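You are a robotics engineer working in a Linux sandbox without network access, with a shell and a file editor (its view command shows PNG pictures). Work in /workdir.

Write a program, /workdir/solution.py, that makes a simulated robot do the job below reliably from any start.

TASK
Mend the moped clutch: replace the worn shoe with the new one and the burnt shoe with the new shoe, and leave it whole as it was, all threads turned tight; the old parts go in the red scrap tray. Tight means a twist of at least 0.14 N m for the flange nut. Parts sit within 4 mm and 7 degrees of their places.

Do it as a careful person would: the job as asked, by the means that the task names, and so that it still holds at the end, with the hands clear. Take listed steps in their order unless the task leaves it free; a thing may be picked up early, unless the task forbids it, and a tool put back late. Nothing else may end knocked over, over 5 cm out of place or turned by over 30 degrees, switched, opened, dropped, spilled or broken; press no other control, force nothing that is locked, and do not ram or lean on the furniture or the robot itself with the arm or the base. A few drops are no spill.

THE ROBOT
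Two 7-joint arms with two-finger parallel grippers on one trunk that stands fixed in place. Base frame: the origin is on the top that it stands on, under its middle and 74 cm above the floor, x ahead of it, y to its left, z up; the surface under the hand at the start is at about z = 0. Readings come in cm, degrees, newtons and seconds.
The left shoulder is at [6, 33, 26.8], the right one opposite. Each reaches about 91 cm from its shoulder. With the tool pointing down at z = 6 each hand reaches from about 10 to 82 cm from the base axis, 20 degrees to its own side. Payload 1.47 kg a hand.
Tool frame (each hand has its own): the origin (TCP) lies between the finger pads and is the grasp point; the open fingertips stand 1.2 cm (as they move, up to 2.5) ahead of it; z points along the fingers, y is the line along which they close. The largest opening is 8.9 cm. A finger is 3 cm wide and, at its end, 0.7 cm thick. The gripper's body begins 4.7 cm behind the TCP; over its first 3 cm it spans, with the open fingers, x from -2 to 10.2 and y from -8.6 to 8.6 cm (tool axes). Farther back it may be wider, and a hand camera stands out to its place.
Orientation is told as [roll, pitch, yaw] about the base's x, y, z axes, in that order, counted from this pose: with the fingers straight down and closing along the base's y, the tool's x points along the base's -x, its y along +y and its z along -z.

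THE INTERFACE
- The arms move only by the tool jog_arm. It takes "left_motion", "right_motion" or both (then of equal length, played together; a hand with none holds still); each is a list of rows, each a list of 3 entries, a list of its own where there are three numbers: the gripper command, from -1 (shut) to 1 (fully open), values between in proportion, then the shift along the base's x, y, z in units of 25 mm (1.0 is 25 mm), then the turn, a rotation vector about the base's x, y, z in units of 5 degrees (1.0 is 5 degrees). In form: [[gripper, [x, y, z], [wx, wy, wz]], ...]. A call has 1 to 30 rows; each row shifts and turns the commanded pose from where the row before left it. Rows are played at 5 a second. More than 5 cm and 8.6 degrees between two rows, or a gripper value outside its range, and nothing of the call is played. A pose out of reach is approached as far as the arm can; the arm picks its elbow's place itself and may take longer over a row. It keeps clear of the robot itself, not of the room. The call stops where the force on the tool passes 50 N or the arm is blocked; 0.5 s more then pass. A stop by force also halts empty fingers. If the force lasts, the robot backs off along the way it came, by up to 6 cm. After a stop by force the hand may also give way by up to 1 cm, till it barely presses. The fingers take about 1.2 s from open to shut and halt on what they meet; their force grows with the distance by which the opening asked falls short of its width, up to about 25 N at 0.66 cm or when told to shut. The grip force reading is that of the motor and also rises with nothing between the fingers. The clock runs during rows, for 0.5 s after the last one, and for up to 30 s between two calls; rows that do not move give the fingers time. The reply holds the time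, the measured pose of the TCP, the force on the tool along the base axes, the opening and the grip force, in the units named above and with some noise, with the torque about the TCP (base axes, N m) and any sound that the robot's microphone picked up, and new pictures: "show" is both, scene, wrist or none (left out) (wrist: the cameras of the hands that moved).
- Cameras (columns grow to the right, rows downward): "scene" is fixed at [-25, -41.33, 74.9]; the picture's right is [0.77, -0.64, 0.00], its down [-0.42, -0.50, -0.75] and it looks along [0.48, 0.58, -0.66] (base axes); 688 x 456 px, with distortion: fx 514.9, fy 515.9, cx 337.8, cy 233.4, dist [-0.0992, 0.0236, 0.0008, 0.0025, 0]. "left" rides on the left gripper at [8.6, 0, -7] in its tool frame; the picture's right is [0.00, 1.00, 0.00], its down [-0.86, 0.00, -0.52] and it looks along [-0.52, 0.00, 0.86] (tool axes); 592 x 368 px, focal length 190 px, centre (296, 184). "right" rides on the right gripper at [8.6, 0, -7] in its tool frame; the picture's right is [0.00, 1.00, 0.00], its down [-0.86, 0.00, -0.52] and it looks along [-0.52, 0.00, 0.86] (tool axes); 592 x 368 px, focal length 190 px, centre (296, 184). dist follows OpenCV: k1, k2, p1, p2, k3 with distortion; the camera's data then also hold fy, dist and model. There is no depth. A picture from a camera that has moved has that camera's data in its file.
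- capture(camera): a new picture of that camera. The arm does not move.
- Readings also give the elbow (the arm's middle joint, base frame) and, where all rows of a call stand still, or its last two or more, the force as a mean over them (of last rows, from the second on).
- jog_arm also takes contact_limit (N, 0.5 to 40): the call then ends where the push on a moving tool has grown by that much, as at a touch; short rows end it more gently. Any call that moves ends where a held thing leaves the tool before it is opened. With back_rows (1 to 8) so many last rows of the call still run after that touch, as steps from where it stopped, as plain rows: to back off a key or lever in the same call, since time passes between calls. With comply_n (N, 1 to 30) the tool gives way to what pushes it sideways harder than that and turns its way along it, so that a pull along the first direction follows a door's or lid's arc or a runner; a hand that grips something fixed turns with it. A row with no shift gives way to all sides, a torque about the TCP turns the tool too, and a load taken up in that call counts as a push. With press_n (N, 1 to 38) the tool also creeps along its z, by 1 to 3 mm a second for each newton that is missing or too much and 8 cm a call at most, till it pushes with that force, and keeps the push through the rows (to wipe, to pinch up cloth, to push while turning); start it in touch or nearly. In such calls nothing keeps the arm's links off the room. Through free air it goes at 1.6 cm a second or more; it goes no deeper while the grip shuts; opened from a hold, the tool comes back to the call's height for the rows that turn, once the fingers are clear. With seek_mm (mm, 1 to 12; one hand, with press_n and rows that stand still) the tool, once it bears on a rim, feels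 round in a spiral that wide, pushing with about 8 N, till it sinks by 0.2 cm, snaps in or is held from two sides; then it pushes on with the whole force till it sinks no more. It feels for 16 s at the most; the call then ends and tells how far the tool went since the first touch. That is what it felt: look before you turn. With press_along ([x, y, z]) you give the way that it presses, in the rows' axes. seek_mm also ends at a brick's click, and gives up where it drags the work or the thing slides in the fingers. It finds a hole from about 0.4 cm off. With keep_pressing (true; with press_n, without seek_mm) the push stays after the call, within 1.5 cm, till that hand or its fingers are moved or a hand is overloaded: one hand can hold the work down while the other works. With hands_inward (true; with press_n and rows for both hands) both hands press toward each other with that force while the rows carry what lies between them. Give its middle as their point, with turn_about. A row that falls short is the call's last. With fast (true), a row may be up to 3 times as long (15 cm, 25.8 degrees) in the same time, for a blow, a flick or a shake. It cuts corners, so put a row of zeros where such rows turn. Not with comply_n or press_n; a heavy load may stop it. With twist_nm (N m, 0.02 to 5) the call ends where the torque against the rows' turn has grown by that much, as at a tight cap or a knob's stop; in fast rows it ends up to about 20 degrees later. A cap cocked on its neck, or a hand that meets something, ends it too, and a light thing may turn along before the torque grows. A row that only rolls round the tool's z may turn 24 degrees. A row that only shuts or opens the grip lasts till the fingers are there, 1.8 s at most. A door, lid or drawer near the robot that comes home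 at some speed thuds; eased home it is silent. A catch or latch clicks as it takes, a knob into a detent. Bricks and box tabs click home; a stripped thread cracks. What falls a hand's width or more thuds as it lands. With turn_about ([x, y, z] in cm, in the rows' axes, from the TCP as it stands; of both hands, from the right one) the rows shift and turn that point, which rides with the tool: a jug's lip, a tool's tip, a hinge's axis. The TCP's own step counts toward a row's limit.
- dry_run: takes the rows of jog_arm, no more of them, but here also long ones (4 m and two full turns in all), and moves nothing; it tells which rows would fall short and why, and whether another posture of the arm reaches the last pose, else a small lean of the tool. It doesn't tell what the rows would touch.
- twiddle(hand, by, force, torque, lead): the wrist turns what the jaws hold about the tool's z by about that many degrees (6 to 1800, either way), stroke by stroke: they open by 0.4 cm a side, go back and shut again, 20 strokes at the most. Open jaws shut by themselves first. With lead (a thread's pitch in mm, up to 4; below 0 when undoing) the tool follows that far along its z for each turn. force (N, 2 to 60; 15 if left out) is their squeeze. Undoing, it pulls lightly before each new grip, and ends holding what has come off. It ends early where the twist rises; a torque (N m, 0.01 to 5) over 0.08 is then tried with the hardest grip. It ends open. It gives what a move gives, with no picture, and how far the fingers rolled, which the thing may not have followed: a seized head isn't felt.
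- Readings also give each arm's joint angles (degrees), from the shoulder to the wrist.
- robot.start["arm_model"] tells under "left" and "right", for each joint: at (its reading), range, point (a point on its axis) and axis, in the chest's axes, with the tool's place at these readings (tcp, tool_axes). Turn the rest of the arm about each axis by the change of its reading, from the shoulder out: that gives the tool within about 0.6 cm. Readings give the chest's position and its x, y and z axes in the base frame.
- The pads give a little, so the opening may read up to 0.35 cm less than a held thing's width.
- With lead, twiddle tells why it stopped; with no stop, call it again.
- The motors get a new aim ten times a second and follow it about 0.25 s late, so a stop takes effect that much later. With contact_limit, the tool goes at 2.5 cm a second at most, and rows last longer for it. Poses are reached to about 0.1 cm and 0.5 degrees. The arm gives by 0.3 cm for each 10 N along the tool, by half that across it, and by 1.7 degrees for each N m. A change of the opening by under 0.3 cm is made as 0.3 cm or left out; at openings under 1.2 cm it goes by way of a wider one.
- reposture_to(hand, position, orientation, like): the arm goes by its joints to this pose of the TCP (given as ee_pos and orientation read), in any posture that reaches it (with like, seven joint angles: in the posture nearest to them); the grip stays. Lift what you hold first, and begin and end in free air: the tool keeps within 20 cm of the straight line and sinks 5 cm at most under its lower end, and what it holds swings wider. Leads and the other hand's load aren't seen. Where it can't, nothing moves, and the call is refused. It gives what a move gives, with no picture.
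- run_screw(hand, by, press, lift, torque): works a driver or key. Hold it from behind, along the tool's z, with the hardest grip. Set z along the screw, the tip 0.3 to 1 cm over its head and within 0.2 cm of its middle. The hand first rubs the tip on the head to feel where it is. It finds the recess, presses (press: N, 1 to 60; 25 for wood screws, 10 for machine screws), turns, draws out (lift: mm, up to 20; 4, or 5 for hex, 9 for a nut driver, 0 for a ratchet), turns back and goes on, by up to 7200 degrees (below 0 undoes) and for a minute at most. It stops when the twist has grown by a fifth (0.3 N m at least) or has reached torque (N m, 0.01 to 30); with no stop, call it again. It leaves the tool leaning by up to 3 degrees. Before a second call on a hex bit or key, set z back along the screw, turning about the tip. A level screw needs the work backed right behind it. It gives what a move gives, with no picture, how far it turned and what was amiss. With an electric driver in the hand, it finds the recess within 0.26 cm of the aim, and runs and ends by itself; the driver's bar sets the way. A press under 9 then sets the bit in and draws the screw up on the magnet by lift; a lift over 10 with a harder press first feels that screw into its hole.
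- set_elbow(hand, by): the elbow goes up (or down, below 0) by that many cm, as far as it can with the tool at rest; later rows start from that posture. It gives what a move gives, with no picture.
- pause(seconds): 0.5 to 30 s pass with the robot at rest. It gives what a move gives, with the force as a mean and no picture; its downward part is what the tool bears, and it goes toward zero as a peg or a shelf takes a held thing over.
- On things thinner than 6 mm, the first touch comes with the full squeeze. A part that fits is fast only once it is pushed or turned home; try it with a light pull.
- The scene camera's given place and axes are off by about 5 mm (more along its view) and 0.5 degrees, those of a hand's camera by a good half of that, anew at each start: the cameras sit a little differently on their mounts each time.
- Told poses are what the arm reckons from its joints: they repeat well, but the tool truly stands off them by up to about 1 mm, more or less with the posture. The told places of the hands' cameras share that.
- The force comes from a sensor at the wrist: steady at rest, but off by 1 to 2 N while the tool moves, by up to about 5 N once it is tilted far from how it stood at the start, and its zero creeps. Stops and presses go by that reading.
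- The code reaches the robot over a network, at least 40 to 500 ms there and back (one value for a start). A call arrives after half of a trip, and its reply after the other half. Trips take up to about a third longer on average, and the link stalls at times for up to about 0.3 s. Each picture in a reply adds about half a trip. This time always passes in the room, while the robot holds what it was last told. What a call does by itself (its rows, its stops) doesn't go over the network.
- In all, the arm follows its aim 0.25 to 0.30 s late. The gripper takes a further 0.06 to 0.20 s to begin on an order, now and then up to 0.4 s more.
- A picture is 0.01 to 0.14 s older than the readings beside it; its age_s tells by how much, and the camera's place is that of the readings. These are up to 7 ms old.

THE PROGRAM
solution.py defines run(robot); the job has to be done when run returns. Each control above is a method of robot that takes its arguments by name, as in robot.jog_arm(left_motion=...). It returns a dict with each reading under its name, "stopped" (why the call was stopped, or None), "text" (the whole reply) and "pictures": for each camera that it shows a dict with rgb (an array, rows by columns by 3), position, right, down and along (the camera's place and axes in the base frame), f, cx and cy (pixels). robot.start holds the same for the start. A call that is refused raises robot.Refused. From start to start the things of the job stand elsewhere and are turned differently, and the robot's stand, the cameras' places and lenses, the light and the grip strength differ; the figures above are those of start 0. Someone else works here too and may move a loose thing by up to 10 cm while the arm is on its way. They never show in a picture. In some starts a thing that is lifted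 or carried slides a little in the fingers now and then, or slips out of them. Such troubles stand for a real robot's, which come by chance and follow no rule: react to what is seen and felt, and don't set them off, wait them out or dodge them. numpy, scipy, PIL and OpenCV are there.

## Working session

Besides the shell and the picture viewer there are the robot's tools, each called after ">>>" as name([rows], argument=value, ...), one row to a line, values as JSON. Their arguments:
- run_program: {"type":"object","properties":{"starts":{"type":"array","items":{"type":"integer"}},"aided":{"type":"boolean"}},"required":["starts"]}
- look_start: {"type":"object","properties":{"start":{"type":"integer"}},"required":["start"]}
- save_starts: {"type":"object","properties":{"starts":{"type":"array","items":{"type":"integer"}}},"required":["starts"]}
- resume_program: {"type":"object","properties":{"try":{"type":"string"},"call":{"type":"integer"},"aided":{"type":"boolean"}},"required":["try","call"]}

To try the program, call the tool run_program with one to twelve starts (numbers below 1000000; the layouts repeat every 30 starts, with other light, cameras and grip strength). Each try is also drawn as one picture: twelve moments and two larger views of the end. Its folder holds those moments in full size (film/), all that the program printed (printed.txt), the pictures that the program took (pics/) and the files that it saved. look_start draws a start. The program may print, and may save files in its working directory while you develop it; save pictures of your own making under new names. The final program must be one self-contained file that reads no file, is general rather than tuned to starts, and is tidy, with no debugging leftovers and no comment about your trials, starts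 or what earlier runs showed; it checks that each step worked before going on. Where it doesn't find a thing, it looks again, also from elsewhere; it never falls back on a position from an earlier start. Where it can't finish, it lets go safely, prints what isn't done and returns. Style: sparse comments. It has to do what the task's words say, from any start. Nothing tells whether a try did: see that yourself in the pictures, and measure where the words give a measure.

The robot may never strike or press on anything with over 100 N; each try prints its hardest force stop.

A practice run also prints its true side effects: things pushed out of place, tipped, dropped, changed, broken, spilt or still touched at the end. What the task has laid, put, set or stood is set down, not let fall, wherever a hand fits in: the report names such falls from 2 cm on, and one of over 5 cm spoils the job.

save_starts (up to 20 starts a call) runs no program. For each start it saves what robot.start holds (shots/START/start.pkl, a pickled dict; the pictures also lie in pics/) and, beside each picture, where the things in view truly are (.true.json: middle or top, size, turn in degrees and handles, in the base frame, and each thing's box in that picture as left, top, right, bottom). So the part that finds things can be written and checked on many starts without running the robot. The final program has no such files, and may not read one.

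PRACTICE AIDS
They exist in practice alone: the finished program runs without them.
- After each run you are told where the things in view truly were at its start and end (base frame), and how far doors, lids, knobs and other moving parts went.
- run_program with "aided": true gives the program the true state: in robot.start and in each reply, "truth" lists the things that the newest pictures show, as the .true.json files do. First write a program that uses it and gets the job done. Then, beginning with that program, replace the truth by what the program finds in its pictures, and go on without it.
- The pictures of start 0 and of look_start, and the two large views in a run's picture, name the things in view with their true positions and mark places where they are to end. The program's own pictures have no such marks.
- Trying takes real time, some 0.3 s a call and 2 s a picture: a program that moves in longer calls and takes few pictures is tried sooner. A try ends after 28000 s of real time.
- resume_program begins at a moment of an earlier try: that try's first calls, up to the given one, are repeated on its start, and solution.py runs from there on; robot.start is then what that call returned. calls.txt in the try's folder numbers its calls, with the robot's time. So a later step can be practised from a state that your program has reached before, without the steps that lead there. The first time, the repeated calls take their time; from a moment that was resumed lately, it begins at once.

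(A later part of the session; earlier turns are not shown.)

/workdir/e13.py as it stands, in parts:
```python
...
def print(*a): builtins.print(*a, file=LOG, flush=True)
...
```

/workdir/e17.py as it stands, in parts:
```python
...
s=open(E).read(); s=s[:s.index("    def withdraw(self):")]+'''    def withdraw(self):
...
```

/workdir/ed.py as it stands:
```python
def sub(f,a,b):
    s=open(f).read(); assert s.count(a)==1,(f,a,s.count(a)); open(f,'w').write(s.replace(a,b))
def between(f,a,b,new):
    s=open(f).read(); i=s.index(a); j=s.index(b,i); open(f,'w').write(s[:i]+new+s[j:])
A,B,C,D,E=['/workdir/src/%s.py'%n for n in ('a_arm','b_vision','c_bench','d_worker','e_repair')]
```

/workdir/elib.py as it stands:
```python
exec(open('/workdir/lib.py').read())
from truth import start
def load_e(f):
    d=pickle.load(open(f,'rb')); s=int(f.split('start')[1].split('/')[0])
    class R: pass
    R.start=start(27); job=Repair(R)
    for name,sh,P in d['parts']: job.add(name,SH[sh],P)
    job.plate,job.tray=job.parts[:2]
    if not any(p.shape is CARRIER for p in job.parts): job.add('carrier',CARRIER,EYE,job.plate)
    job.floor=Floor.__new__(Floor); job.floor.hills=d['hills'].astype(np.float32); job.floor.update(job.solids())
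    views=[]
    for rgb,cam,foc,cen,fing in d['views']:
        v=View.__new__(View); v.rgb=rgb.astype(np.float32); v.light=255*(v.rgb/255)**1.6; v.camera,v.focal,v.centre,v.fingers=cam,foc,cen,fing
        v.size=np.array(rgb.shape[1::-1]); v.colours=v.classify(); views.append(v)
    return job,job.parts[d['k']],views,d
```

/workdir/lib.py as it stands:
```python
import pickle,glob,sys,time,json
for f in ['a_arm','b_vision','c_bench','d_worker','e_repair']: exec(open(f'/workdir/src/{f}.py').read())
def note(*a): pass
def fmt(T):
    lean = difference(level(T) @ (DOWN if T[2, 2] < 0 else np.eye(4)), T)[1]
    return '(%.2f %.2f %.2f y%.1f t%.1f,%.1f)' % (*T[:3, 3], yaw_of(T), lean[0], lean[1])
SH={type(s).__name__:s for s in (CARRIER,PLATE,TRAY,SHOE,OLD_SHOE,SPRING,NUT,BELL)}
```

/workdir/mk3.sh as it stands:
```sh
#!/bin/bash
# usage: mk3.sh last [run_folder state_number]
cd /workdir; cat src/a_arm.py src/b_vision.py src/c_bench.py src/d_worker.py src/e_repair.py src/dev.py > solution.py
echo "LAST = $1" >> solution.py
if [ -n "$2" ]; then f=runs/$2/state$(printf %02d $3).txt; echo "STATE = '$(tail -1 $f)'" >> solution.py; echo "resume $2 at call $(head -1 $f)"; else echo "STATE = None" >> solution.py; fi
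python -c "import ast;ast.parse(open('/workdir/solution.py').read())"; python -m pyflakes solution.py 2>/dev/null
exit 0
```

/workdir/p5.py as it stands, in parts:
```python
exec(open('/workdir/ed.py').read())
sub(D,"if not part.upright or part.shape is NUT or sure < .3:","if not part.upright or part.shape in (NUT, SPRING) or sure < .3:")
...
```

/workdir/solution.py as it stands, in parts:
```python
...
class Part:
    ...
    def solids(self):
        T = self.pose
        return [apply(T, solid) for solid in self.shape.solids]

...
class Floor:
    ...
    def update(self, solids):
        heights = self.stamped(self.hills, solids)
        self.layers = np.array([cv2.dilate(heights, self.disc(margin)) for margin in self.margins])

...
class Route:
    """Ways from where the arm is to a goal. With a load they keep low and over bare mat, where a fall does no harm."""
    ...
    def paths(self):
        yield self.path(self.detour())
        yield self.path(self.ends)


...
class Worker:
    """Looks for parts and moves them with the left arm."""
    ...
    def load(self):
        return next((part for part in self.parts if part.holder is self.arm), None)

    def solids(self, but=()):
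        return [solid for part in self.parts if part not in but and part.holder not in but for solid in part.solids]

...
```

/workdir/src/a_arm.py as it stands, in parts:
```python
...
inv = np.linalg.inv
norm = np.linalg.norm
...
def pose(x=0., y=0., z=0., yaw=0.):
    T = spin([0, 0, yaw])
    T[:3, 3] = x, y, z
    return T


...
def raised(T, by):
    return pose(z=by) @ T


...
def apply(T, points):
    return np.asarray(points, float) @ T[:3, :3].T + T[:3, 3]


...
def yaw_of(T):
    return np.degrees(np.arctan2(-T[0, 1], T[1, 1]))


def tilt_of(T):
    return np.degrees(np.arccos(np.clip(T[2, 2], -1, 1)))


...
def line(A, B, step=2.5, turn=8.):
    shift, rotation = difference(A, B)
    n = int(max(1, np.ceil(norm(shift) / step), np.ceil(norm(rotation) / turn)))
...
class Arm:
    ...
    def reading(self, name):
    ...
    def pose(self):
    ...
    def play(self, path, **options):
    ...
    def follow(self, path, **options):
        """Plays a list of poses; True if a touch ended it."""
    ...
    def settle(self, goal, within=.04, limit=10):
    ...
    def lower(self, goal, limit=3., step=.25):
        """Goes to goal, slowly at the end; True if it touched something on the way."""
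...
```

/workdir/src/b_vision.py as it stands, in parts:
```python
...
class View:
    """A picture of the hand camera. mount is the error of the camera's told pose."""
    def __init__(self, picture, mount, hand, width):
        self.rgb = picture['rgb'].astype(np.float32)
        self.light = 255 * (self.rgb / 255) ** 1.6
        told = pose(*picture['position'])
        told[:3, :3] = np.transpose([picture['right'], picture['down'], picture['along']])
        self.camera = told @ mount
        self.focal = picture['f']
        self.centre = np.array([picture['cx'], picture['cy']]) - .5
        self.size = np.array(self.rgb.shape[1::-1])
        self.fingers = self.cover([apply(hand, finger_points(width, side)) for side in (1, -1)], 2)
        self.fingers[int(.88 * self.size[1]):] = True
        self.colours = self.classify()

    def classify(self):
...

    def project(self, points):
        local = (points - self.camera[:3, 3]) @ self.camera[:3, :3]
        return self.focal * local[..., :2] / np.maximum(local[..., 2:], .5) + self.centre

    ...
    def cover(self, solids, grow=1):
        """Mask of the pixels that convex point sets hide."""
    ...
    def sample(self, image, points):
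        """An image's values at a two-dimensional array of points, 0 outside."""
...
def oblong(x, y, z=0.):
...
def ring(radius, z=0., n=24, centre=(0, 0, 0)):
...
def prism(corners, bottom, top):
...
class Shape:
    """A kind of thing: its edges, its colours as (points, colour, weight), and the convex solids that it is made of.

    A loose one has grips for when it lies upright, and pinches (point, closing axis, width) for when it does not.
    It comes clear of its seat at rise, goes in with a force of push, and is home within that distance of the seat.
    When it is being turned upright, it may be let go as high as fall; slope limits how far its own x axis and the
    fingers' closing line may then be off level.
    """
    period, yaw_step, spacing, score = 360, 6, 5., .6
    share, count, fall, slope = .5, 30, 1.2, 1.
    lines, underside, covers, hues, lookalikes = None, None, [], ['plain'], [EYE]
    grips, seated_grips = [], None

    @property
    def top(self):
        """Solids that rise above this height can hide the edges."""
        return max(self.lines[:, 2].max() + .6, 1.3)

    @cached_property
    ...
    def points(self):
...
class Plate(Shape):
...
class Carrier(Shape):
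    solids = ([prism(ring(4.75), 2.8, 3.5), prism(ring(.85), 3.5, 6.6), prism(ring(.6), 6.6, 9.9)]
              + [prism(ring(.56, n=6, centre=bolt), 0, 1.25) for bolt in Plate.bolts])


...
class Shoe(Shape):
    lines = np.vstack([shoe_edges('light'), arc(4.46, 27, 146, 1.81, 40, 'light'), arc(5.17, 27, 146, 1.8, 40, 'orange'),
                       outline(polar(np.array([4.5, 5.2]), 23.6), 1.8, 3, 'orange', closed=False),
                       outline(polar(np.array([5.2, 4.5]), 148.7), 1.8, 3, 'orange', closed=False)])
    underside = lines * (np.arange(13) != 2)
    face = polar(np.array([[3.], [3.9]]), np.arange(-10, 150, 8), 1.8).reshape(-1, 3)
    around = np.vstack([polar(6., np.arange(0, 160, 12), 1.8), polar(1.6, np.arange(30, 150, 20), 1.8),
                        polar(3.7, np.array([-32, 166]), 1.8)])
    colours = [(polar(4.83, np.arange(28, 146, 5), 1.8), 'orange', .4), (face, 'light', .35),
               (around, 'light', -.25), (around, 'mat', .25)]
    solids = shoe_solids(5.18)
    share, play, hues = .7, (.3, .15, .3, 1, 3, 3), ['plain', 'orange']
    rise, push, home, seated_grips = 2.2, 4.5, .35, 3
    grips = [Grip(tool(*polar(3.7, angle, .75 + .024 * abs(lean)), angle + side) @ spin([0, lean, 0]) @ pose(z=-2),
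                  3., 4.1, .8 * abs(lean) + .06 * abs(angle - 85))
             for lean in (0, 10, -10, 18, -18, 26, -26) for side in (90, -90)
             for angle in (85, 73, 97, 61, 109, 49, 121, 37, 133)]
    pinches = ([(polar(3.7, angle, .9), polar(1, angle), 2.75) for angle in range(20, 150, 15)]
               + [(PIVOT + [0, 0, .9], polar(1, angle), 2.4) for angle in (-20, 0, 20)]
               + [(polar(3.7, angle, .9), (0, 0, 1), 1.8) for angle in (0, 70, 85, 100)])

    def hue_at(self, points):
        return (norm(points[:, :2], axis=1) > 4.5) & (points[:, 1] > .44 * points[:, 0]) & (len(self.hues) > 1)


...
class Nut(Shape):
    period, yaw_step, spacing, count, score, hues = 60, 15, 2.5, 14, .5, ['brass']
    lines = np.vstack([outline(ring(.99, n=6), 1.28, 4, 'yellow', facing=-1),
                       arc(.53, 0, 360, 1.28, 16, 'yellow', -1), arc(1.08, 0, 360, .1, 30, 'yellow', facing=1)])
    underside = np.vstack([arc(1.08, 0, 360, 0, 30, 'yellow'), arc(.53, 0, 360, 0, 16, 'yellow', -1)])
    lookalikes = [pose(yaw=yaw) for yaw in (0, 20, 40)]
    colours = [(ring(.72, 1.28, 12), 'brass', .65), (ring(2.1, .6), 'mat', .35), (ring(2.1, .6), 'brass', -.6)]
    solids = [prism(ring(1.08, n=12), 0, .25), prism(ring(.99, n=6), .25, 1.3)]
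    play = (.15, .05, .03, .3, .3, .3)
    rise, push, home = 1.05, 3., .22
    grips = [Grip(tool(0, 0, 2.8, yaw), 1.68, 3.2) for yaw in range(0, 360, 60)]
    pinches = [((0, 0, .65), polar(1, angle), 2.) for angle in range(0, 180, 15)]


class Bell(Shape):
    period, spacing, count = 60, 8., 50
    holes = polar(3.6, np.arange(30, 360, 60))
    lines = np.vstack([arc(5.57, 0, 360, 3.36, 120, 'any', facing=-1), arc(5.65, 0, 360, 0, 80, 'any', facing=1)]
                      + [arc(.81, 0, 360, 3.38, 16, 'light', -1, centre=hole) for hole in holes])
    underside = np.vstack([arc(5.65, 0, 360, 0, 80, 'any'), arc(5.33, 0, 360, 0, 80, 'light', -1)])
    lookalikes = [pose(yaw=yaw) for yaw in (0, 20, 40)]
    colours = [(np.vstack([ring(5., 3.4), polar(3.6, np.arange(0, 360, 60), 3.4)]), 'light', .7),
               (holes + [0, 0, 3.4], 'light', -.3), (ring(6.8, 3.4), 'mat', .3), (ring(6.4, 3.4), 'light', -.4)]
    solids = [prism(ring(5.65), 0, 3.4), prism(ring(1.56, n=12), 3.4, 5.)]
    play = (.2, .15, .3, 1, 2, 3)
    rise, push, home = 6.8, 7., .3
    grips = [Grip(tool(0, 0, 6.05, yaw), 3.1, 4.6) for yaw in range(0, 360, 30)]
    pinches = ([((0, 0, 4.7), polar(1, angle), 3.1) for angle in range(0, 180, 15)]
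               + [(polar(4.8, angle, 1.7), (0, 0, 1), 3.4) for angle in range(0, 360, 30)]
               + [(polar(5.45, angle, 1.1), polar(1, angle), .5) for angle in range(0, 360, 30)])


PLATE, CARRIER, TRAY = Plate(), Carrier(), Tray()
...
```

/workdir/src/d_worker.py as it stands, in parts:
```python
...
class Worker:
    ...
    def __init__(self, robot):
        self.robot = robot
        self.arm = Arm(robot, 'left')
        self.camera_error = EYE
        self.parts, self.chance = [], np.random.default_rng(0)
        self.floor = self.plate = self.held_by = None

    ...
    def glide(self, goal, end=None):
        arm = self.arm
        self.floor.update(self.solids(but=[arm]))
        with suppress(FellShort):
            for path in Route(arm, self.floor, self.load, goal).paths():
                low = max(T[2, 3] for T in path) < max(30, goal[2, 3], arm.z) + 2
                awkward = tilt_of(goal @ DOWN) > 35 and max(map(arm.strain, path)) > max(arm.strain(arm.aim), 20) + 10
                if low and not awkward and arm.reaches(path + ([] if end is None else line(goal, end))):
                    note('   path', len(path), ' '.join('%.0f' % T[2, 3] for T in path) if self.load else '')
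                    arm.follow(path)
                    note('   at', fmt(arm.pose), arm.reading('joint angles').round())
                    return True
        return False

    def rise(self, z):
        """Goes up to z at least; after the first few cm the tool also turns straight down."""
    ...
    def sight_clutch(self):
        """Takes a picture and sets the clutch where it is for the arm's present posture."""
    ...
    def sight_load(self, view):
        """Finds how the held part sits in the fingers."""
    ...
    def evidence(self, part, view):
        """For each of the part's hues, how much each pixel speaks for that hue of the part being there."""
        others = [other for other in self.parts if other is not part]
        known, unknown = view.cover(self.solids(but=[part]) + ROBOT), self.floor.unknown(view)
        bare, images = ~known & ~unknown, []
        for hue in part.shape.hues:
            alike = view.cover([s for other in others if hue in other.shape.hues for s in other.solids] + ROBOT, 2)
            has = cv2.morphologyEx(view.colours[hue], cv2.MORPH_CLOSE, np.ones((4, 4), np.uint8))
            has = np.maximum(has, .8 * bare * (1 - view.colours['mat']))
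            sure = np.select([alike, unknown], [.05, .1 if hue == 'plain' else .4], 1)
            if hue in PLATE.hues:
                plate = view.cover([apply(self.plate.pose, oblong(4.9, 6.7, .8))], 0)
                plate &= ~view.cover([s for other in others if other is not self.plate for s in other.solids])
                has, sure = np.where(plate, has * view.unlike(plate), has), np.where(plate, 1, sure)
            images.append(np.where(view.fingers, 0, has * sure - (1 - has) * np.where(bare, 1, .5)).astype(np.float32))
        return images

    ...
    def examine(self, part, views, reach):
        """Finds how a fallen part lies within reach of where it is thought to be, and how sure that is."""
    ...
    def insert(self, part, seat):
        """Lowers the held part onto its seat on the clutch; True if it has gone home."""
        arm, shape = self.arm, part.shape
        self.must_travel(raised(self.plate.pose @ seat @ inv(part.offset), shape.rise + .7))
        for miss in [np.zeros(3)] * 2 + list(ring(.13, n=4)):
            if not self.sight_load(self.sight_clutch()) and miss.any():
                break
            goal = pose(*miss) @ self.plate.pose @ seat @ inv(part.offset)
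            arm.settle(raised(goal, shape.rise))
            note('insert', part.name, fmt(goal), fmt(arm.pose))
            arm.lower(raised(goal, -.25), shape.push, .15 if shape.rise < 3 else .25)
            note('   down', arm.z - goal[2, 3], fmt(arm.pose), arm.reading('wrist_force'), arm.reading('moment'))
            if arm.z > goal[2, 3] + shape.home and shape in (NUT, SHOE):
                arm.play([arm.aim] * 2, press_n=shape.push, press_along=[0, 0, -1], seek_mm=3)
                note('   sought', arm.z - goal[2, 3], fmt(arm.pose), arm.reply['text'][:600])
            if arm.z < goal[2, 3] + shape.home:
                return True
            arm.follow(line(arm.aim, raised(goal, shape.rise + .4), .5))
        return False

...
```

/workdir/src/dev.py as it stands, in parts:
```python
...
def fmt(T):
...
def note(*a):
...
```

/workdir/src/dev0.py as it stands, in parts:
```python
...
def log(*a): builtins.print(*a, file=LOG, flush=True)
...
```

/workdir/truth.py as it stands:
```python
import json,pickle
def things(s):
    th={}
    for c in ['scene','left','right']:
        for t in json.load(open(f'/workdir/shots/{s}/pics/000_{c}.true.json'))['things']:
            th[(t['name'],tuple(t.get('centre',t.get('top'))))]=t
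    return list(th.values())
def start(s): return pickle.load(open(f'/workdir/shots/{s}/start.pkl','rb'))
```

```bash
cd /workdir && grep -m1 sought runs/041_start23/log.txt | cut -c1-800; for r in 23 5 3 14; do echo == $r; grep "DRILL\| down \|sought\|STOP\|MISHAP" runs/041_start$r/log.txt | grep -v "set down" | sed 's/| t: .*//' | cut -c1-250; done
```

```text
[93 336]    sought -0.18 (29.53 3.04 12.09 y-120.2 t-0.4,0.0) t: 335.9 | left_ee_pos: [29.53, 3.04, 12.09] | left_orientation: [0.2, -0.4, -120.2] | left_wrist_force: [0.8, -0.6, 0.7] | left_mean force: [0.62, 0.02, 2.94] | left_moment: [-0.02, 0.01, -0.01] | left_width: 1.67 | left_gripper_force: 27.8 | left_joint angles: [16.8, -9.2, 35.0, 144.5, 8.1, 43.0, 105.3] | left_elbow: [4.71, 30.19, 56.39] | right_ee_pos: [38.01, -38.01, 36.04] | right_orientation: [-0.1, 0.2, -179.8] | right_wrist_force: [0.2, 0.2, 0.3] | right_mean force: [0.14, 0.5, 0.11] | right_moment: [-0.03, 0.03, 0.0] | right_width: 8.88 | right_gripper_force: 0.0 | right_joint angles: [-4.6, -29.6, -3.2, 122.8, -1.5, 
== 23
[61 273] DRILL nut [0. 0. 0.]
[70 287]    down -0.15 (29.53 3.01 12.10 y-120.1 t0.3,0.3) [-1.6  0.1  0.4] [-0.04  0.02 -0.02]
[70 287] DRILL ok (29.53 3.01 12.10 y-120.1 t0.3,0.3) [-1.6  0.1  0.4]
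[83 314] DRILL nut [-0.12 -0.02  0.  ]
[92 329]    down 0.22 (29.50 2.97 12.49 y-120.2 t-0.1,-0.1) [0.2 0.6 0. ] [-0.03 -0.03 -0.01]
[93 336]    STOP stopped in row 2 (left hand): it sank and bears again, or is held from [29.53, 3.04, 12.09] 1.67
[93 336]    sought -0.18 (29.53 3.04 12.09 y-120.2 t-0.4,0.0) t: 335.9 | left_ee_pos: [29.53, 3.04, 12.09] | left_orientation: [0.2, -0.4, -120.2] | left_wrist_force: [0.8, -0.6, 0.7] | left_mean force: [0.62, 0.02, 2.94] | left_moment: [-0.02, 0.01,
[93 336] DRILL ok (29.53 3.04 12.09 y-120.2 t-0.4,0.0) [ 0.8 -0.6  0.7]
[106 363] DRILL nut [0. 0. 0.]
[112 374]    down -0.16 (29.51 2.96 12.13 y-119.8 t-0.0,0.1) [-1.3  1.8  1.5] [ 0.01  0.03 -0.02]
[112 374] DRILL ok (29.51 2.96 12.13 y-119.8 t-0.0,0.1) [-1.3  1.8  1.5]
[125 401] DRILL nut [-0.21 -0.07  0.  ]
[130 409]    down 0.42 (29.41 2.92 12.70 y-120.0 t0.2,0.2) [-0.3  0.4  0.6] [-0.04 -0.01  0.  ]
[131 414]    STOP stopped in row 2 (left hand): it sank and bears again, or is held from [29.53, 3.04, 12.15] 1.67
[131 414]    sought -0.13 (29.53 3.04 12.15 y-120.0 t0.2,-0.1) t: 413.5 | left_ee_pos: [29.53, 3.04, 12.15] | left_orientation: [0.0, 0.2, -120.0] | left_wrist_force: [1.3, 0.3, 0.4] | left_mean force: [0.29, 0.86, 2.42] | left_moment: [0.0, 0.04, 0.
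[131 414] DRILL ok (29.53 3.04 12.15 y-120.0 t0.2,-0.1) [1.3 0.3 0.4]
[147 453]    STOP stopped in row 12 (left hand): the held thing left the tool; the comma [27.96, 26.04, 9.48] 0.0
[233 635] DRILL new shoe [-0. -0.  0.]
[242 653]    down 0.03 (34.43 -0.81 6.22 y40.8 t0.0,0.1) [ 1.2 -0.4  0.3] [-0.05  0.01  0.03]
[242 653] DRILL ok (34.43 -0.81 6.22 y40.8 t0.0,0.1) [ 1.2 -0.4  0.3]
[256 682] DRILL new shoe [-0.1  -0.06  0.  ]
[261 693]    down 0.05 (34.46 -0.82 6.22 y41.4 t0.4,-0.0) [1.3 0.2 0.2] [-0.09  0.01  0.02]
[261 693] DRILL ok (34.46 -0.82 6.22 y41.4 t0.4,-0.0) [1.3 0.2 0.2]
[275 722] DRILL new shoe [0. 0. 0.]
[284 739]    down 0.11 (34.45 -0.80 6.25 y41.2 t-0.1,0.1) [0.5 0.4 0.1] [-0.06  0.09 -0.03]
[284 739] DRILL ok (34.45 -0.80 6.25 y41.2 t-0.1,0.1) [0.5 0.4 0.1]
[299 769] DRILL new shoe [ 0.22 -0.01  0.  ]
[304 778]    down 1.71 (34.57 -0.78 7.88 y41.4 t-0.1,0.1) [-1.1  0.4 -1.2] [-0.07  0.   -0.01]
[305 782]    STOP stopped in row 2 (left hand): it sank and bears again, or is held from [34.49, -0.77, 6.17] 3.0
[305 782]    sought 0.0 (34.49 -0.77 6.17 y41.6 t0.2,0.5) t: 782.1 | left_ee_pos: [34.49, -0.77, 6.17] | left_orientation: [0.5, 0.2, 41.6] | left_wrist_force: [0.1, 1.0, 0.4] | left_mean force: [-0.95, 0.47, 0.39] | left_moment: [-0.05, 0.03, -0.03]
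[305 782] DRILL ok (34.49 -0.77 6.17 y41.6 t0.2,0.5) [0.1 1.  0.4]
== 5
[59 253] DRILL nut [-0. -0.  0.]
[65 261]    down -0.16 (24.48 2.96 12.16 y-119.8 t0.3,0.3) [-0.3 -0.1  0. ] [-0.04 -0.04  0.  ]
[65 261] DRILL ok (24.48 2.96 12.16 y-119.8 t0.3,0.3) [-0.3 -0.1  0. ]
[78 283] DRILL nut [0.04 0.11 0.  ]
[86 293]    down -0.13 (24.54 3.05 12.26 y-120.0 t-0.0,0.1) [-0.2 -0.4  0.4] [-0.03 -0.04  0.01]
[86 293] DRILL ok (24.54 3.05 12.26 y-120.0 t-0.0,0.1) [-0.2 -0.4  0.4]
[99 316] DRILL nut [0. 0. 0.]
[104 323]    down -0.16 (24.52 3.05 12.09 y-120.2 t-0.4,-0.0) [-0.5 -0.2  0.2] [-0.02 -0.05  0.  ]
[104 323] DRILL ok (24.52 3.05 12.09 y-120.2 t-0.4,-0.0) [-0.5 -0.2  0.2]
[117 345] DRILL nut [0.08 0.21 0.  ]
[126 356]    down 0.25 (24.58 3.05 12.60 y-119.7 t-0.0,-0.1) [-1.   0.2  0.2] [-0.08 -0.04  0.02]
[127 363]    STOP stopped in row 2 (left hand): it sank and bears again, or is held from [24.49, 3.04, 12.16] 1.68
[127 363]    sought -0.19 (24.49 3.04 12.16 y-119.8 t-0.2,-0.1) t: 362.7 | left_ee_pos: [24.49, 3.04, 12.16] | left_orientation: [0.2, -0.1, -119.8] | left_wrist_force: [0.4, -0.7, 0.7] | left_mean force: [-0.48, -0.13, 3.04] | left_moment: [-0.02, -
[127 363] DRILL ok (24.49 3.04 12.16 y-119.8 t-0.2,-0.1) [ 0.4 -0.7  0.7]
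[210 518] DRILL new shoe [-0.  0.  0.]
[216 534]    down -0.02 (29.42 -0.83 6.16 y40.6 t0.2,-0.2) [-0.1  0.6  0.2] [-0.06  0.    0.  ]
[216 534] DRILL ok (29.42 -0.83 6.16 y40.6 t0.2,-0.2) [-0.1  0.6  0.2]
[236 566] DRILL new shoe [ 0.11 -0.06  0.  ]
[242 577]    down -0.01 (29.43 -0.91 6.17 y39.1 t0.6,0.2) [-0.5  0.3  0.2] [-0.04 -0.01  0.01]
[242 577] DRILL ok (29.43 -0.91 6.17 y39.1 t0.6,0.2) [-0.5  0.3  0.2]
[256 602] DRILL new shoe [-0. -0.  0.]
[261 614]    down -0.04 (29.39 -0.81 6.18 y40.2 t0.3,-0.2) [-0.3 -0.1  0.1] [-0.02  0.    0.02]
[261 614] DRILL ok (29.39 -0.81 6.18 y40.2 t0.3,-0.2) [-0.3 -0.1  0.1]
[275 638] DRILL new shoe [0.19 0.12 0.  ]
[280 646]    down 1.82 (29.55 -0.77 8.01 y39.7 t0.1,-0.1) [-1.1 -0.6  0.2] [-0.08  0.11  0.05]
[281 650]    STOP stopped in row 2 (left hand): it sank and bears again, or is held from [29.36, -0.9, 6.19] 3.0
[281 650]    sought -0.0 (29.36 -0.90 6.19 y39.2 t0.3,-1.0) t: 650.5 | left_ee_pos: [29.36, -0.9, 6.19] | left_orientation: [-0.4, -0.9, 39.2] | left_wrist_force: [-0.3, 1.0, 0.5] | left_mean force: [-0.92, -0.18, 0.76] | left_moment: [-0.09, 0.05, 0
[281 650] DRILL ok (29.36 -0.90 6.19 y39.2 t0.3,-1.0) [-0.3  1.   0.5]
== 3
[63 246] DRILL nut [-0.  0.  0.]
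[68 254]    down -0.01 (14.65 2.95 12.15 y179.6 t0.2,-0.0) [ 0.8 -0.4 -0.1] [0.   0.04 0.  ]
[68 254] DRILL ok (14.65 2.95 12.15 y179.6 t0.2,-0.0) [ 0.8 -0.4 -0.1]
[81 277] DRILL nut [-0.04 -0.11  0.  ]
[90 288]    down 0.46 (14.57 2.85 12.60 y179.9 t0.1,-0.1) [ 0.6  0.  -0.2] [0.08 0.1  0.01]
[91 294]    STOP stopped in row 2 (left hand): it sank and bears again, or is held from [14.61, 2.94, 12.13] 1.68
[91 294]    sought -0.01 (14.61 2.94 12.13 y179.4 t0.4,0.2) t: 294.5 | left_ee_pos: [14.61, 2.94, 12.13] | left_orientation: [-0.4, -0.2, 179.4] | left_wrist_force: [1.1, -0.6, 0.0] | left_mean force: [0.8, 0.37, 2.15] | left_moment: [-0.02, 0.07, 0.
[91 294] DRILL ok (14.61 2.94 12.13 y179.4 t0.4,0.2) [ 1.1 -0.6  0. ]
[104 317] DRILL nut [-0.  0.  0.]
[109 324]    down 0.33 (14.72 2.96 12.53 y179.8 t-0.0,-0.2) [ 0.6 -0.1 -0.7] [0.01 0.09 0.  ]
[110 328]    STOP stopped in row 2 (left hand): it sank and bears again, or is held from [14.64, 2.96, 12.13] 1.68
[110 328]    sought -0.07 (14.64 2.96 12.13 y179.8 t0.1,-0.0) t: 328.0 | left_ee_pos: [14.64, 2.96, 12.13] | left_orientation: [-0.1, 0.0, 179.8] | left_wrist_force: [0.4, -0.1, 0.2] | left_mean force: [-0.11, -0.19, 1.81] | left_moment: [0.03, 0.06,
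[110 328] DRILL ok (14.64 2.96 12.13 y179.8 t0.1,-0.0) [ 0.4 -0.1  0.2]
[124 352] DRILL nut [ 0.17 -0.14  0.  ]
[133 363]    down 0.47 (14.65 2.85 12.67 y179.5 t-0.3,0.0) [ 0.2  0.  -0.5] [0.04 0.1  0.  ]
[134 366]    STOP stopped in row 2 (left hand): it sank and bears again, or is held from [14.56, 2.95, 12.16] 1.68
[134 366]    sought -0.04 (14.56 2.95 12.16 y179.5 t-0.3,0.0) t: 366.4 | left_ee_pos: [14.56, 2.95, 12.16] | left_orientation: [0.3, 0.0, 179.5] | left_wrist_force: [0.7, -0.2, 0.0] | left_mean force: [-0.21, 1.27, 1.7] | left_moment: [0.04, 0.06, 0.
[134 366] DRILL ok (14.56 2.95 12.16 y179.5 t-0.3,0.0) [ 0.7 -0.2  0. ]
[218 521] DRILL new shoe [-0. -0.  0.]
[218 521] DRILL failed
[220 524]    STOP stopped in row 9 (left hand): the held thing left the tool; the comman [23.04, 6.64, 6.83] 0.0
[244 564] DRILL new shoe [-0. -0.  0.]
[244 564] DRILL failed
[256 590] DRILL new shoe [0.07 0.1  0.  ]
[261 598]    down 1.42 (19.55 -0.73 7.66 y41.4 t-0.6,0.5) [-0.4 -3.  -2.3] [-0.04  0.12  0.14]
[262 619]    sought 0.01 (19.56 -1.05 6.25 y38.2 t-0.1,1.1) t: 618.9 | left_ee_pos: [19.56, -1.05, 6.25] | left_orientation: [0.6, 0.9, 38.2] | left_wrist_force: [0.2, -6.0, -3.2] | left_mean force: [0.69, -1.92, 0.72] | left_moment: [-0.07, 0.0, 0.3
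[262 619] DRILL ok (19.56 -1.05 6.25 y38.2 t-0.1,1.1) [ 0.2 -6.  -3.2]
[276 643] DRILL new shoe [-0. -0.  0.]
[285 656]    down 0.05 (19.54 -0.80 6.29 y40.8 t-0.3,0.3) [ 0.7 -0.3 -0.9] [0.03 0.11 0.  ]
[285 656] DRILL ok (19.54 -0.80 6.29 y40.8 t-0.3,0.3) [ 0.7 -0.3 -0.9]
[299 680] DRILL new shoe [-0.12  0.18  0.  ]
[308 691]    down 1.95 (19.37 -0.55 8.10 y40.6 t0.1,0.6) [ 0.8 -0.4 -2.5] [0.05 0.11 0.  ]
[309 703]    STOP stopped in row 2 (left hand): it sank and bears again, or is held from [19.55, -0.87, 7.47] 3.04
[309 703]    sought 1.32 (19.55 -0.87 7.47 y40.9 t0.3,0.9) t: 703.3 | left_ee_pos: [19.55, -0.87, 7.47] | left_orientation: [0.8, 0.5, 40.9] | left_wrist_force: [2.1, -0.9, -0.3] | left_mean force: [2.11, -0.41, 1.78] | left_moment: [0.07, 0.18, 0.03
[317 711]    down 1.96 (19.14 -0.66 8.06 y41.4 t1.6,-3.9) [ 1.3 -0.4 -0.9] [0.06 0.15 0.01]
[318 716]    STOP stopped in row 2 (left hand): the force on the tool passed its limit a [19.45, -0.89, 6.33] 3.04
[318 716]    sought 0.23 (19.45 -0.89 6.33 y41.9 t1.6,-3.6) t: 716.1 | left_ee_pos: [19.45, -0.89, 6.33] | left_orientation: [-1.2, -3.8, 42.0] | left_wrist_force: [0.7, -0.1, -2.3] | left_mean force: [1.06, -0.29, 0.18] | left_moment: [0.05, 0.12, 0
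[318 716] DRILL ok (19.45 -0.89 6.33 y41.9 t1.6,-3.6) [ 0.7 -0.1 -2.3]
== 14
[58 240] DRILL nut [-0.  0.  0.]
[65 249]    down -0.11 (29.49 3.00 12.09 y-120.2 t0.3,-0.2) [-1.6  0.6 -0.1] [-0.02  0.06  0.  ]
[65 249] DRILL ok (29.49 3.00 12.09 y-120.2 t0.3,-0.2) [-1.6  0.6 -0.1]
[78 270] DRILL nut [-0.11  0.04  0.  ]
[85 279]    down -0.14 (29.46 2.96 12.10 y-120.3 t-0.1,-0.1) [ 0.5 -0.1  0. ] [0.   0.04 0.  ]
[85 279] DRILL ok (29.46 2.96 12.10 y-120.3 t-0.1,-0.1) [ 0.5 -0.1  0. ]
[98 300] DRILL nut [-0.  0.  0.]
[104 308]    down -0.15 (29.46 2.97 12.16 y-120.5 t0.0,0.0) [ 0.   0.  -0.1] [0.03 0.08 0.  ]
[104 308] DRILL ok (29.46 2.97 12.16 y-120.5 t0.0,0.0) [ 0.   0.  -0.1]
[117 330] DRILL nut [-0.16  0.16  0.  ]
[122 337]    down 0.07 (29.43 3.04 12.29 y-120.0 t-0.5,-0.2) [ 2.6 -2.5 -1.4] [-0.07 -0.12  0.  ]
[122 337] DRILL ok (29.43 3.04 12.29 y-120.0 t-0.5,-0.2) [ 2.6 -2.5 -1.4]
[213 496] DRILL new shoe [0. 0. 0.]
[223 514]    down 0.04 (34.43 -0.76 6.22 y41.2 t0.4,0.2) [ 0.3 -0.6  0.5] [0.01 0.01 0.04]
[223 514] DRILL ok (34.43 -0.76 6.22 y41.2 t0.4,0.2) [ 0.3 -0.6  0.5]
[243 544] DRILL new shoe [-0.02  0.12  0.  ]
[248 550]    down 1.8 (34.37 -0.67 7.93 y40.5 t0.1,0.1) [ 0.9 -1.1 -0.5] [-0.05  0.05  0.06]
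[249 555]    STOP stopped in row 2 (left hand): it sank and bears again, or is held from [34.44, -0.85, 6.18] 3.0
[249 555]    sought 0.05 (34.44 -0.85 6.18 y40.1 t1.2,0.1) t: 554.7 | left_ee_pos: [34.44, -0.85, 6.18] | left_orientation: [1.0, -0.7, 40.1] | left_wrist_force: [0.2, 0.0, 0.7] | left_mean force: [0.45, -0.66, 0.87] | left_moment: [0.02, 0.1, 0.01] 
[249 555] DRILL ok (34.44 -0.85 6.18 y40.1 t1.2,0.1) [0.2 0.  0.7]
[263 578] DRILL new shoe [ 0. -0.  0.]
[272 590]    down 0.07 (34.41 -0.77 6.19 y40.6 t0.2,0.1) [0.  0.  0.8] [-0.02  0.02  0.01]
[272 590] DRILL ok (34.41 -0.77 6.19 y40.6 t0.2,0.1) [0.  0.  0.8]
[286 612] DRILL new shoe [ 0.03 -0.22  0.  ]
[291 622]    down 0.13 (34.41 -0.87 6.27 y40.0 t-0.3,0.2) [0.2 0.1 0.4] [ 0.02  0.07 -0.01]
[291 622] DRILL ok (34.41 -0.87 6.27 y40.0 t-0.3,0.2) [0.2 0.1 0.4]
```

```bash
cd /workdir && python - <<'EOF'
exec(open('/workdir/ed.py').read())
between(D,"        for miss in [np.zeros(3)] * 2","        return False\n\n    def bring_home",'''        for tries, miss in enumerate([np.zeros(3)] * 2 + list(ring(.13, n=4))):
            if not self.sight_load(self.sight_clutch()) and miss.any():
                break
            goal, spiral = pose(*miss) @ self.plate.pose @ seat @ inv(part.offset), shape.spirals[tries > 0]
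            arm.settle(raised(goal, shape.rise))
            note('insert', part.name, fmt(goal), fmt(arm.pose))
            arm.lower(raised(goal, -.25), shape.push, .15 if shape.rise < 3 else .25)
            note('   down', arm.z - goal[2, 3], fmt(arm.pose), arm.reading('wrist_force'), arm.reading('moment'))
            if spiral and arm.z > goal[2, 3] + shape.home / 2:
                arm.play([arm.aim] * 2, press_n=shape.push, press_along=[0, 0, -1], seek_mm=spiral)
                note('   sought', arm.z - goal[2, 3], fmt(arm.pose), arm.reply['stopped'])
            if arm.z < goal[2, 3] + shape.home:
                return True
            arm.follow(line(arm.aim, raised(goal, shape.rise + .4), .5))
''')
sub(B,"""    It comes clear of its seat at rise, goes in with a force of push, and is home within that distance of the seat.
""","""    It comes clear of its seat at rise, goes in with a force of push, and is home within that distance of the seat.
    If it misses, it feels for the seat in a spiral, whose width in mm is given for the first try and for later ones.
""")
sub(B,"    share, count, fall, slope = .5, 30, 1.2, 1.\n","    share, count, fall, slope, spirals = .5, 30, 1.2, 1., (0, 0)\n")
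sub(B,"    rise, push, home, seated_grips = 2.2, 4.5, .35, 3\n","    rise, push, home, spirals, seated_grips = 2.2, 4.5, .35, (0, 2), 3\n")
sub(B,"    rise, push, home = 1.05, 3., .22\n","    rise, push, home, spirals = 1.05, 3., .18, (3, 3)\n")
sub(B,"    rise, push, home = 6.8, 7., .3\n","    rise, push, home, spirals = 6.8, 7., .3, (0, 3)\n")
EOF
awk '{n=substr($1,2)+0} n>=108 && n<=124' runs/040_start0/log.txt | cut -c1-220; sed -n 114,121p runs/040_start0/calls.txt | cut -c1-600; ls runs/040_start0 | head -30; ls runs/040_start0/film
```

```text
[110 338]    path 4 
[111 339]    at (19.48 -0.93 12.25 y40.1 t-0.2,-0.1) [ 62. -11.   7. 148.   2.  43. -73.]
[111 339] approach worn shoe 23.4 3 3.0 (19.50 -0.89 6.27 y40.0 t0.0,0.0)
[112 339] refit clutch ok n89 0.93 d[-0.01  0.03 -0.01] r[ 0.  0. -0.]
[112 339] refit worn shoe ok n90 0.71 d[-0.02  0.04 -0.04] r[0. 0. 1.]
[115 347] gripped worn shoe 3.0 -0.05 [-0.4 -0.7  0.7]
[117 349]    path 14 8 7 7 6 6 6 6 6 6 6 6 6 6 7
[118 352]    STOP stopped in row 10 (left hand): the force on the tool passed its limit  [18.15, -7.76, 5.35] 2.53
[118 352] MISHAP Mishap('the arm was stopped (stopped in row 10 (left hand): the force on the tool passed its limit at 68 N (the readings are from after the stop); the commanded pose is now the measured one)')
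[120 354]    path 9 15 13 11 9 7 6 6 6 7
[121 357]    at (18.72 -17.75 6.58 y-49.7 t0.4,-0.2) [  61.   24.   16.  115.  -10.   43. -147.]
[122 357] held worn shoe BAD n37 0.52 d[-0.03 -0.17  0.14] r[ 0.1  2.3 -0.3]
[122 357] held worn shoe BAD n28 0.41 d[ 0.17 -0.09 -0.14] r[-0.1  7.3  4.3]
[122 357] held worn shoe BAD n31 0.40 d[-0.17  0.12  0.26] r[  0.3 -12.6   0.1]
[122 357] held worn shoe BAD n28 0.39 d[ 0.09 -0.09  0.35] r[ 0.4 -2.7  1.7]
[122 357] held worn shoe BAD n28 0.40 d[-0.05  0.06  0.41] r[ 0.1  8.4 -2.4]
[122 357] held worn shoe BAD n34 0.46 d[-0.01  0.    0.64] r[-0.2 -9.   2.5]
[122 357] held worn shoe BAD n30 0.43 d[ 0.52 -0.05 -0.15] r[ 0.4 -0.9 -0.6]
[122 357] held worn shoe BAD n37 0.52 d[ 0.61 -0.04  0.05] r[-0.1  7.4  0.7]
[122 357] held worn shoe BAD n34 0.47 d[ 0.96 -0.17 -0.18] r[-0.3 -4.5 -0.9]
[122 357] held worn shoe BAD n26 0.37 d[ 0.59 -0.15  0.09] r[-0.3 -3.   1.1]
[122 357] held worn shoe BAD n35 0.47 d[ 0.58 -0.02  0.65] r[0.6 9.7 0.2]
[122 357] held worn shoe BAD n35 0.46 d[ 0.87 -0.15  0.02] r[-0.3 -8.3 -0.4]
[122 357] held worn shoe BAD n34 0.49 d[-0.37 -0.12  0.13] r[-0.2  6.1 -0.5]
[122 357] held worn shoe BAD n34 0.53 d[-0.37 -0.03 -0.24] r[-0.5 12.6  0.8]
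[122 357] held worn shoe BAD n31 0.44 d[-0.57 -0.04  0.16] r[  0.4 -10.6  -2.1]
[122 357] held worn shoe BAD n32 0.45 d[-0.5  -0.07  0.38] r[-0.7  1.2 -2.1]
[122 357] held worn shoe BAD n36 0.51 d[-0.62 -0.18  0.17] r[-0.   7.7 -2.8]
[122 357] held worn shoe BAD n34 0.47 d[-0.67  0.07  0.62] r[  0.8 -10.   -2.5]
[122 357] refit scrap tray ok n52 0.81 d[-0.17 -0.13  0.  ] r[ 0.   0.  -0.1]
[124 362] set down worn shoe -0.23 (21.27 -15.54 0.17 y134.8 t0.1,0.1) (18.48 -17.87 2.87 y-50.1 t0.3,-0.2)
114 345.5 s jog_arm
115 347.0 s jog_arm
116 349.2 s jog_arm
117 349.7 s dry_run
118 352.2 s jog_arm
119 354.0 s jog_arm
120 354.4 s dry_run
121 356.8 s jog_arm
c007.pkl
c010.pkl
c013.pkl
c016.pkl
c019.pkl
c022.pkl
c029.pkl
c032.pkl
c035.pkl
c042.pkl
c059.pkl
c072.pkl
c085.pkl
c098.pkl
c101.pkl
c112.pkl
c122.pkl
c136.pkl
c150.pkl
c162.pkl
c168.pkl
c176.pkl
c191.pkl
c194.pkl
c204.pkl
c216.pkl
c237.pkl
c268.pkl
c271.pkl
c274.pkl
00_0s.png
01_29s.png
02_168s.png
03_265s.png
04_328s.png
05_408s.png
06_562s.png
07_701s.png
08_871s.png
09_1075s.png
10_1478s.png
11_1703s.png
```

```bash
cd /workdir && ./mk3.sh 7 040_start0 6 && cat >> solution.py <<'EOF'
_glide = Worker.glide
def glide(self, goal, end=None):
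    if self.load:
        self.floor.update(self.solids(but=[self.arm]))
        path = next(Route(self.arm, self.floor, self.load, goal).paths())
        for T in path: note('     row', fmt(T))
    return _glide(self, goal, end)
Worker.glide = glide
EOF
cat > t24.py <<'EOF'
exec(open('/workdir/lib.py').read())
ims=[]
for f in sys.argv[1:]:
    pic,P,w,mount,parts,truth=pickle.load(open('runs/%s.pkl'%f,'rb')); ims.append(pic['rgb'][:,:,::-1]); print(f,fmt(P),w,[(t['name'],t['centre'],t['yaw'],t.get('tilt')) for t in truth or [] if 'worn' in t['name'] and 'centre' in t])
cv2.imwrite('v/m.png',np.hstack(ims))
EOF
python t24.py 040_start0/c112 040_start0/c122
```

```text
resume 040_start0 at call 98
040_start0/c112 (19.48 -0.93 12.25 y40.1 t-0.2,-0.1) 4.08 [('worn shoe', [18.4, 0.5, 4.8], -133.0, 3)]
040_start0/c122 (18.72 -17.75 6.58 y-49.7 t0.4,-0.2) 2.49 [('worn shoe', [18.5, -13.4, 5.9], 80.0, 4)]
```

View /workdir/v/m.png

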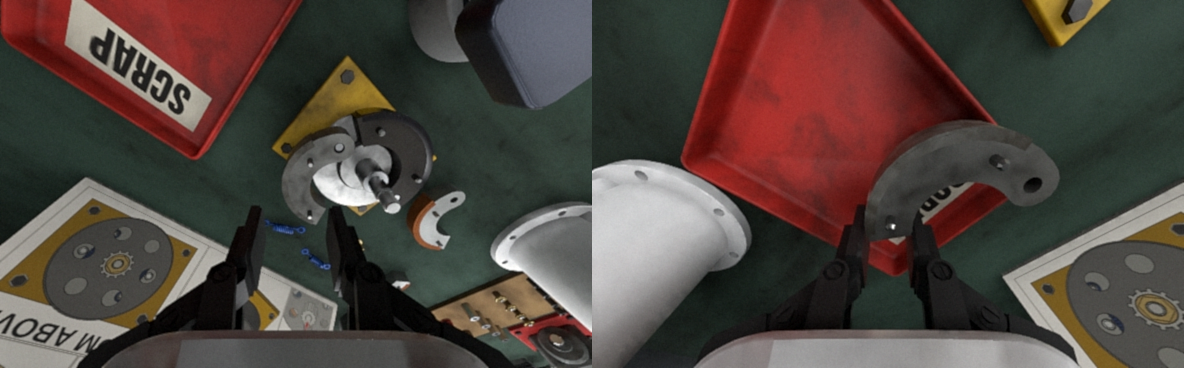

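```bash
cd /workdir && python - <<'EOF'
exec(open('/workdir/ed.py').read())
sub(B,"""              + [prism(ring(.56, n=6, centre=bolt), 0, 1.25) for bolt in Plate.bolts])
""","""              + [prism(ring(1.1, n=8, centre=(0, pin, 0)), 3.5, 5.5) for pin in (3.7, -3.7)]
              + [prism(ring(.56, n=6, centre=bolt), 0, 1.25) for bolt in Plate.bolts])
""")
EOF
cat > t25.py <<'EOF'
exec(open('/workdir/lib.py').read())
ims=[]
for run in sys.argv[1:]:
    best=None
    for f in sorted(glob.glob('runs/%s/c*.pkl'%run))[:20]:
        pic,P,w,mount,parts,truth=pickle.load(open(f,'rb'))
        if len(parts)<2 or any(p[3]=='arm' for p in parts): continue
        v=View(pic,mount,P,w); T=parts[1][2]; T=pose(*T[:3,3],90)
        g=np.dstack([*np.meshgrid(np.arange(-10,10,.05),np.arange(8,-8,-.05)),np.full((320,400),.4)])
        W=apply(T,g); vis=v.sample((~v.fingers).astype(np.float32),W).mean()-.002*norm(v.camera[:3,3]-T[:3,3])
        if best is None or vis>best[0]: best=vis,v.sample(v.rgb,W)[:,:,::-1].astype(np.uint8).copy(),f,yaw_of(parts[1][2])
    im=best[1]; print(best[2],best[3])
    for x in range(-8,9,2): cv2.line(im,(200+20*x,0),(200+20*x,320),(255,200,0),1)
    for y in range(-6,7,2): cv2.line(im,(0,160-20*y),(400,160-20*y),(255,200,0),1)
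    ims.append(im)
cv2.imwrite('v/m.png',np.vstack([np.hstack(ims[:3]),np.hstack(ims[3:6])]))
EOF
python t25.py 040_start0 040_start7 040_start10 040_start14 040_start19 041_start5
```

```text
runs/040_start0/c042.pkl 0.1712458839374886
runs/040_start7/c099.pkl 0.11466363193313217
runs/040_start10/c134.pkl -0.037003440530675974
runs/040_start14/c085.pkl -0.3918753783701439
runs/040_start19/c110.pkl 0.2385842316069139
runs/041_start5/c026.pkl 0.056264526622404096
```

View /workdir/v/m.png

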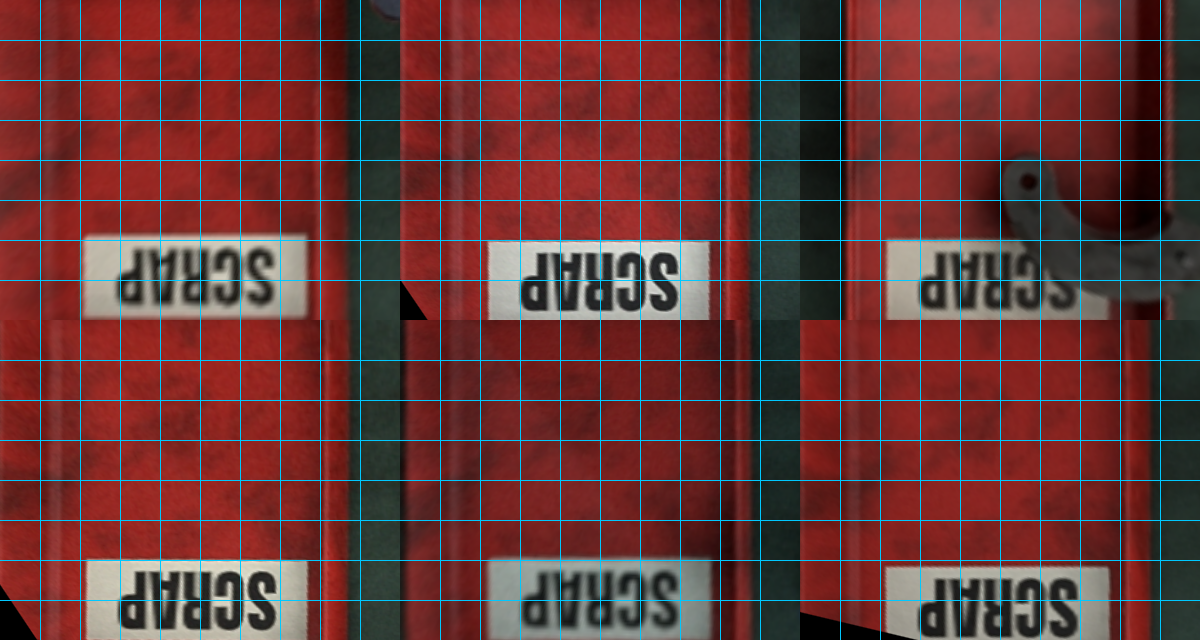

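```bash
cd /workdir && python - <<'EOF'
exec(open('/workdir/ed.py').read())
sub(B,"""                                                 for side in (1, -1)]
    share = .7
""","""                                                 for side in (1, -1)]
    ends = [oblong(2.6, 5.9, .4) + [x, 0, 0] for x in (6.3, -6.3)]  # one of them bears a printed label
    share = .7
""")
sub(B,"""    def project(self, points):
""","""    def darker(self, mask):
        \"\"\"How far each pixel is darker in red than is usual within a mask, from 0 to 1; print does not count.\"\"\"
        shade = cv2.morphologyEx(np.log(self.rgb[..., 0] + 4), cv2.MORPH_CLOSE, np.ones((11, 11), np.uint8))
        return between(np.median(shade[mask]) - shade, .2, 99, .08)

    def project(self, points):
""")
sub(D,"""            if hue in PLATE.hues:
""","""            if hue == 'plain' and ends.any():
                sure = np.where(ends, sure * view.darker(ends), sure)
            if hue in PLATE.hues:
""")
sub(D,"""        bare, images = ~known & ~unknown, []
""","""        ends = view.cover([apply(self.tray.pose, end) for end in TRAY.ends]) & ~view.fingers
        bare, images = ~known & ~unknown, []
""")
sub(D,"self.floor = self.plate = self.held_by = None","self.floor = self.plate = self.tray = self.held_by = None")
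EOF
cat > t26.py <<'EOF'
exec(open('/workdir/elib.py').read())
from multiprocessing import Pool
def one(f):
    job,part,views,d=load_e(f)
    T,s=job.examine(part,views,d['reach'])
    mid=apply(T,(part.shape.points.min(0)+part.shape.points.max(0))/2)
    tr=[(t['centre'],t['yaw'],t.get('tilt')) for t in d['truth'] or [] if part.name in t['name'] and 'centre' in t]
    return '%s %s r%d %.2f %s y%.0f t%.0f | %s'%(f[5:],part.name,d['reach'],s,mid.round(1),yaw_of(T),tilt_of(T),tr)
if __name__=='__main__':
    for r in Pool(6).map(one,sys.argv[1:]): print(r)
EOF
python t26.py $(ls runs/040_start10/e*.pkl | head -6) $(ls runs/040_start14/e*.pkl | head -6) $(ls runs/040_start0/e*.pkl | head -8)
```

```text
040_start10/e137.pkl worn shoe r22 1.02 [ 33.2 -22.    3.2] y-90 t19 | [([33.1, -22.1, 3.1], -90.0, 18)]
040_start10/e153.pkl worn shoe r22 1.04 [ 33.2 -22.    3.1] y-90 t18 | [([33.1, -22.1, 3.1], -90.0, 18)]
040_start10/e166.pkl worn shoe r3 1.00 [ 33.6 -22.    3.1] y-85 t22 | [([33.1, -22.1, 3.1], -90.0, 18)]
040_start10/e182.pkl worn shoe r22 1.04 [ 33.2 -22.1   3.2] y-90 t19 | [([33.1, -22.1, 3.1], -90.0, 18)]
040_start10/e195.pkl worn shoe r3 1.00 [ 33.6 -22.    3. ] y-85 t23 | [([33.1, -22.1, 3.1], -90.0, 18)]
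040_start10/e214.pkl worn shoe r22 1.05 [ 33.2 -22.1   3.1] y-90 t19 | [([33.1, -22.1, 3.1], -91.0, 18)]
040_start14/e139.pkl worn shoe r22 0.99 [ 31.4 -13.5   2.9] y-106 t19 | [([31.4, -13.3, 2.9], -108.0, 19)]
040_start14/e154.pkl worn shoe r3 0.94 [ 31.4 -13.5   2.9] y-105 t19 | [([31.4, -13.3, 2.9], -108.0, 19)]
040_start14/e174.pkl worn shoe r22 0.98 [ 31.4 -13.5   2.9] y-106 t19 | [([31.4, -13.3, 2.9], -108.0, 19)]
040_start14/e193.pkl worn shoe r3 0.94 [ 31.4 -13.5   2.9] y-105 t19 | [([31.4, -13.3, 2.9], -108.0, 19)]
040_start14/e216.pkl worn shoe r22 0.98 [ 31.4 -13.6   2.9] y-107 t18 | [([31.4, -13.4, 2.9], -109.0, 18)]
040_start14/e236.pkl worn shoe r22 0.98 [ 31.4 -13.7   2.9] y-107 t19 | [([31.4, -13.4, 2.9], -109.0, 18)]
040_start0/e289.pkl burnt shoe r45 0.41 [44.7 23.4  6.8] y81 t82 | [([11.8, -16.0, 2.8], 48.0, 17)]
040_start0/e304.pkl burnt shoe r3 0.28 [ 17.4 -12.8   2.8] y-169 t135 | [([11.8, -16.0, 2.8], 48.0, 17)]
040_start0/e322.pkl burnt shoe r22 0.63 [ 18.7 -13.2   3.5] y31 t53 | [([11.8, -16.0, 2.8], 48.0, 17)]
040_start0/e335.pkl burnt shoe r3 0.52 [ 16.  -12.4   2.9] y-128 t27 | [([11.8, -16.0, 2.8], 48.0, 17)]
040_start0/e353.pkl burnt shoe r22 0.69 [ 18.3 -13.1   3.2] y33 t60 | [([11.9, -16.0, 2.8], 48.0, 18)]
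040_start0/e366.pkl burnt shoe r3 0.52 [ 16.  -12.4   2.8] y-129 t27 | [([11.9, -16.0, 2.8], 48.0, 18)]
040_start0/e384.pkl burnt shoe r22 0.71 [ 18.4 -13.    3.3] y32 t61 | [([11.9, -16.0, 2.8], 48.0, 18)]
040_start0/e397.pkl burnt shoe r3 0.51 [ 18.3 -12.6   2.6] y9 t135 | [([11.9, -16.0, 2.8], 48.0, 18)]
```

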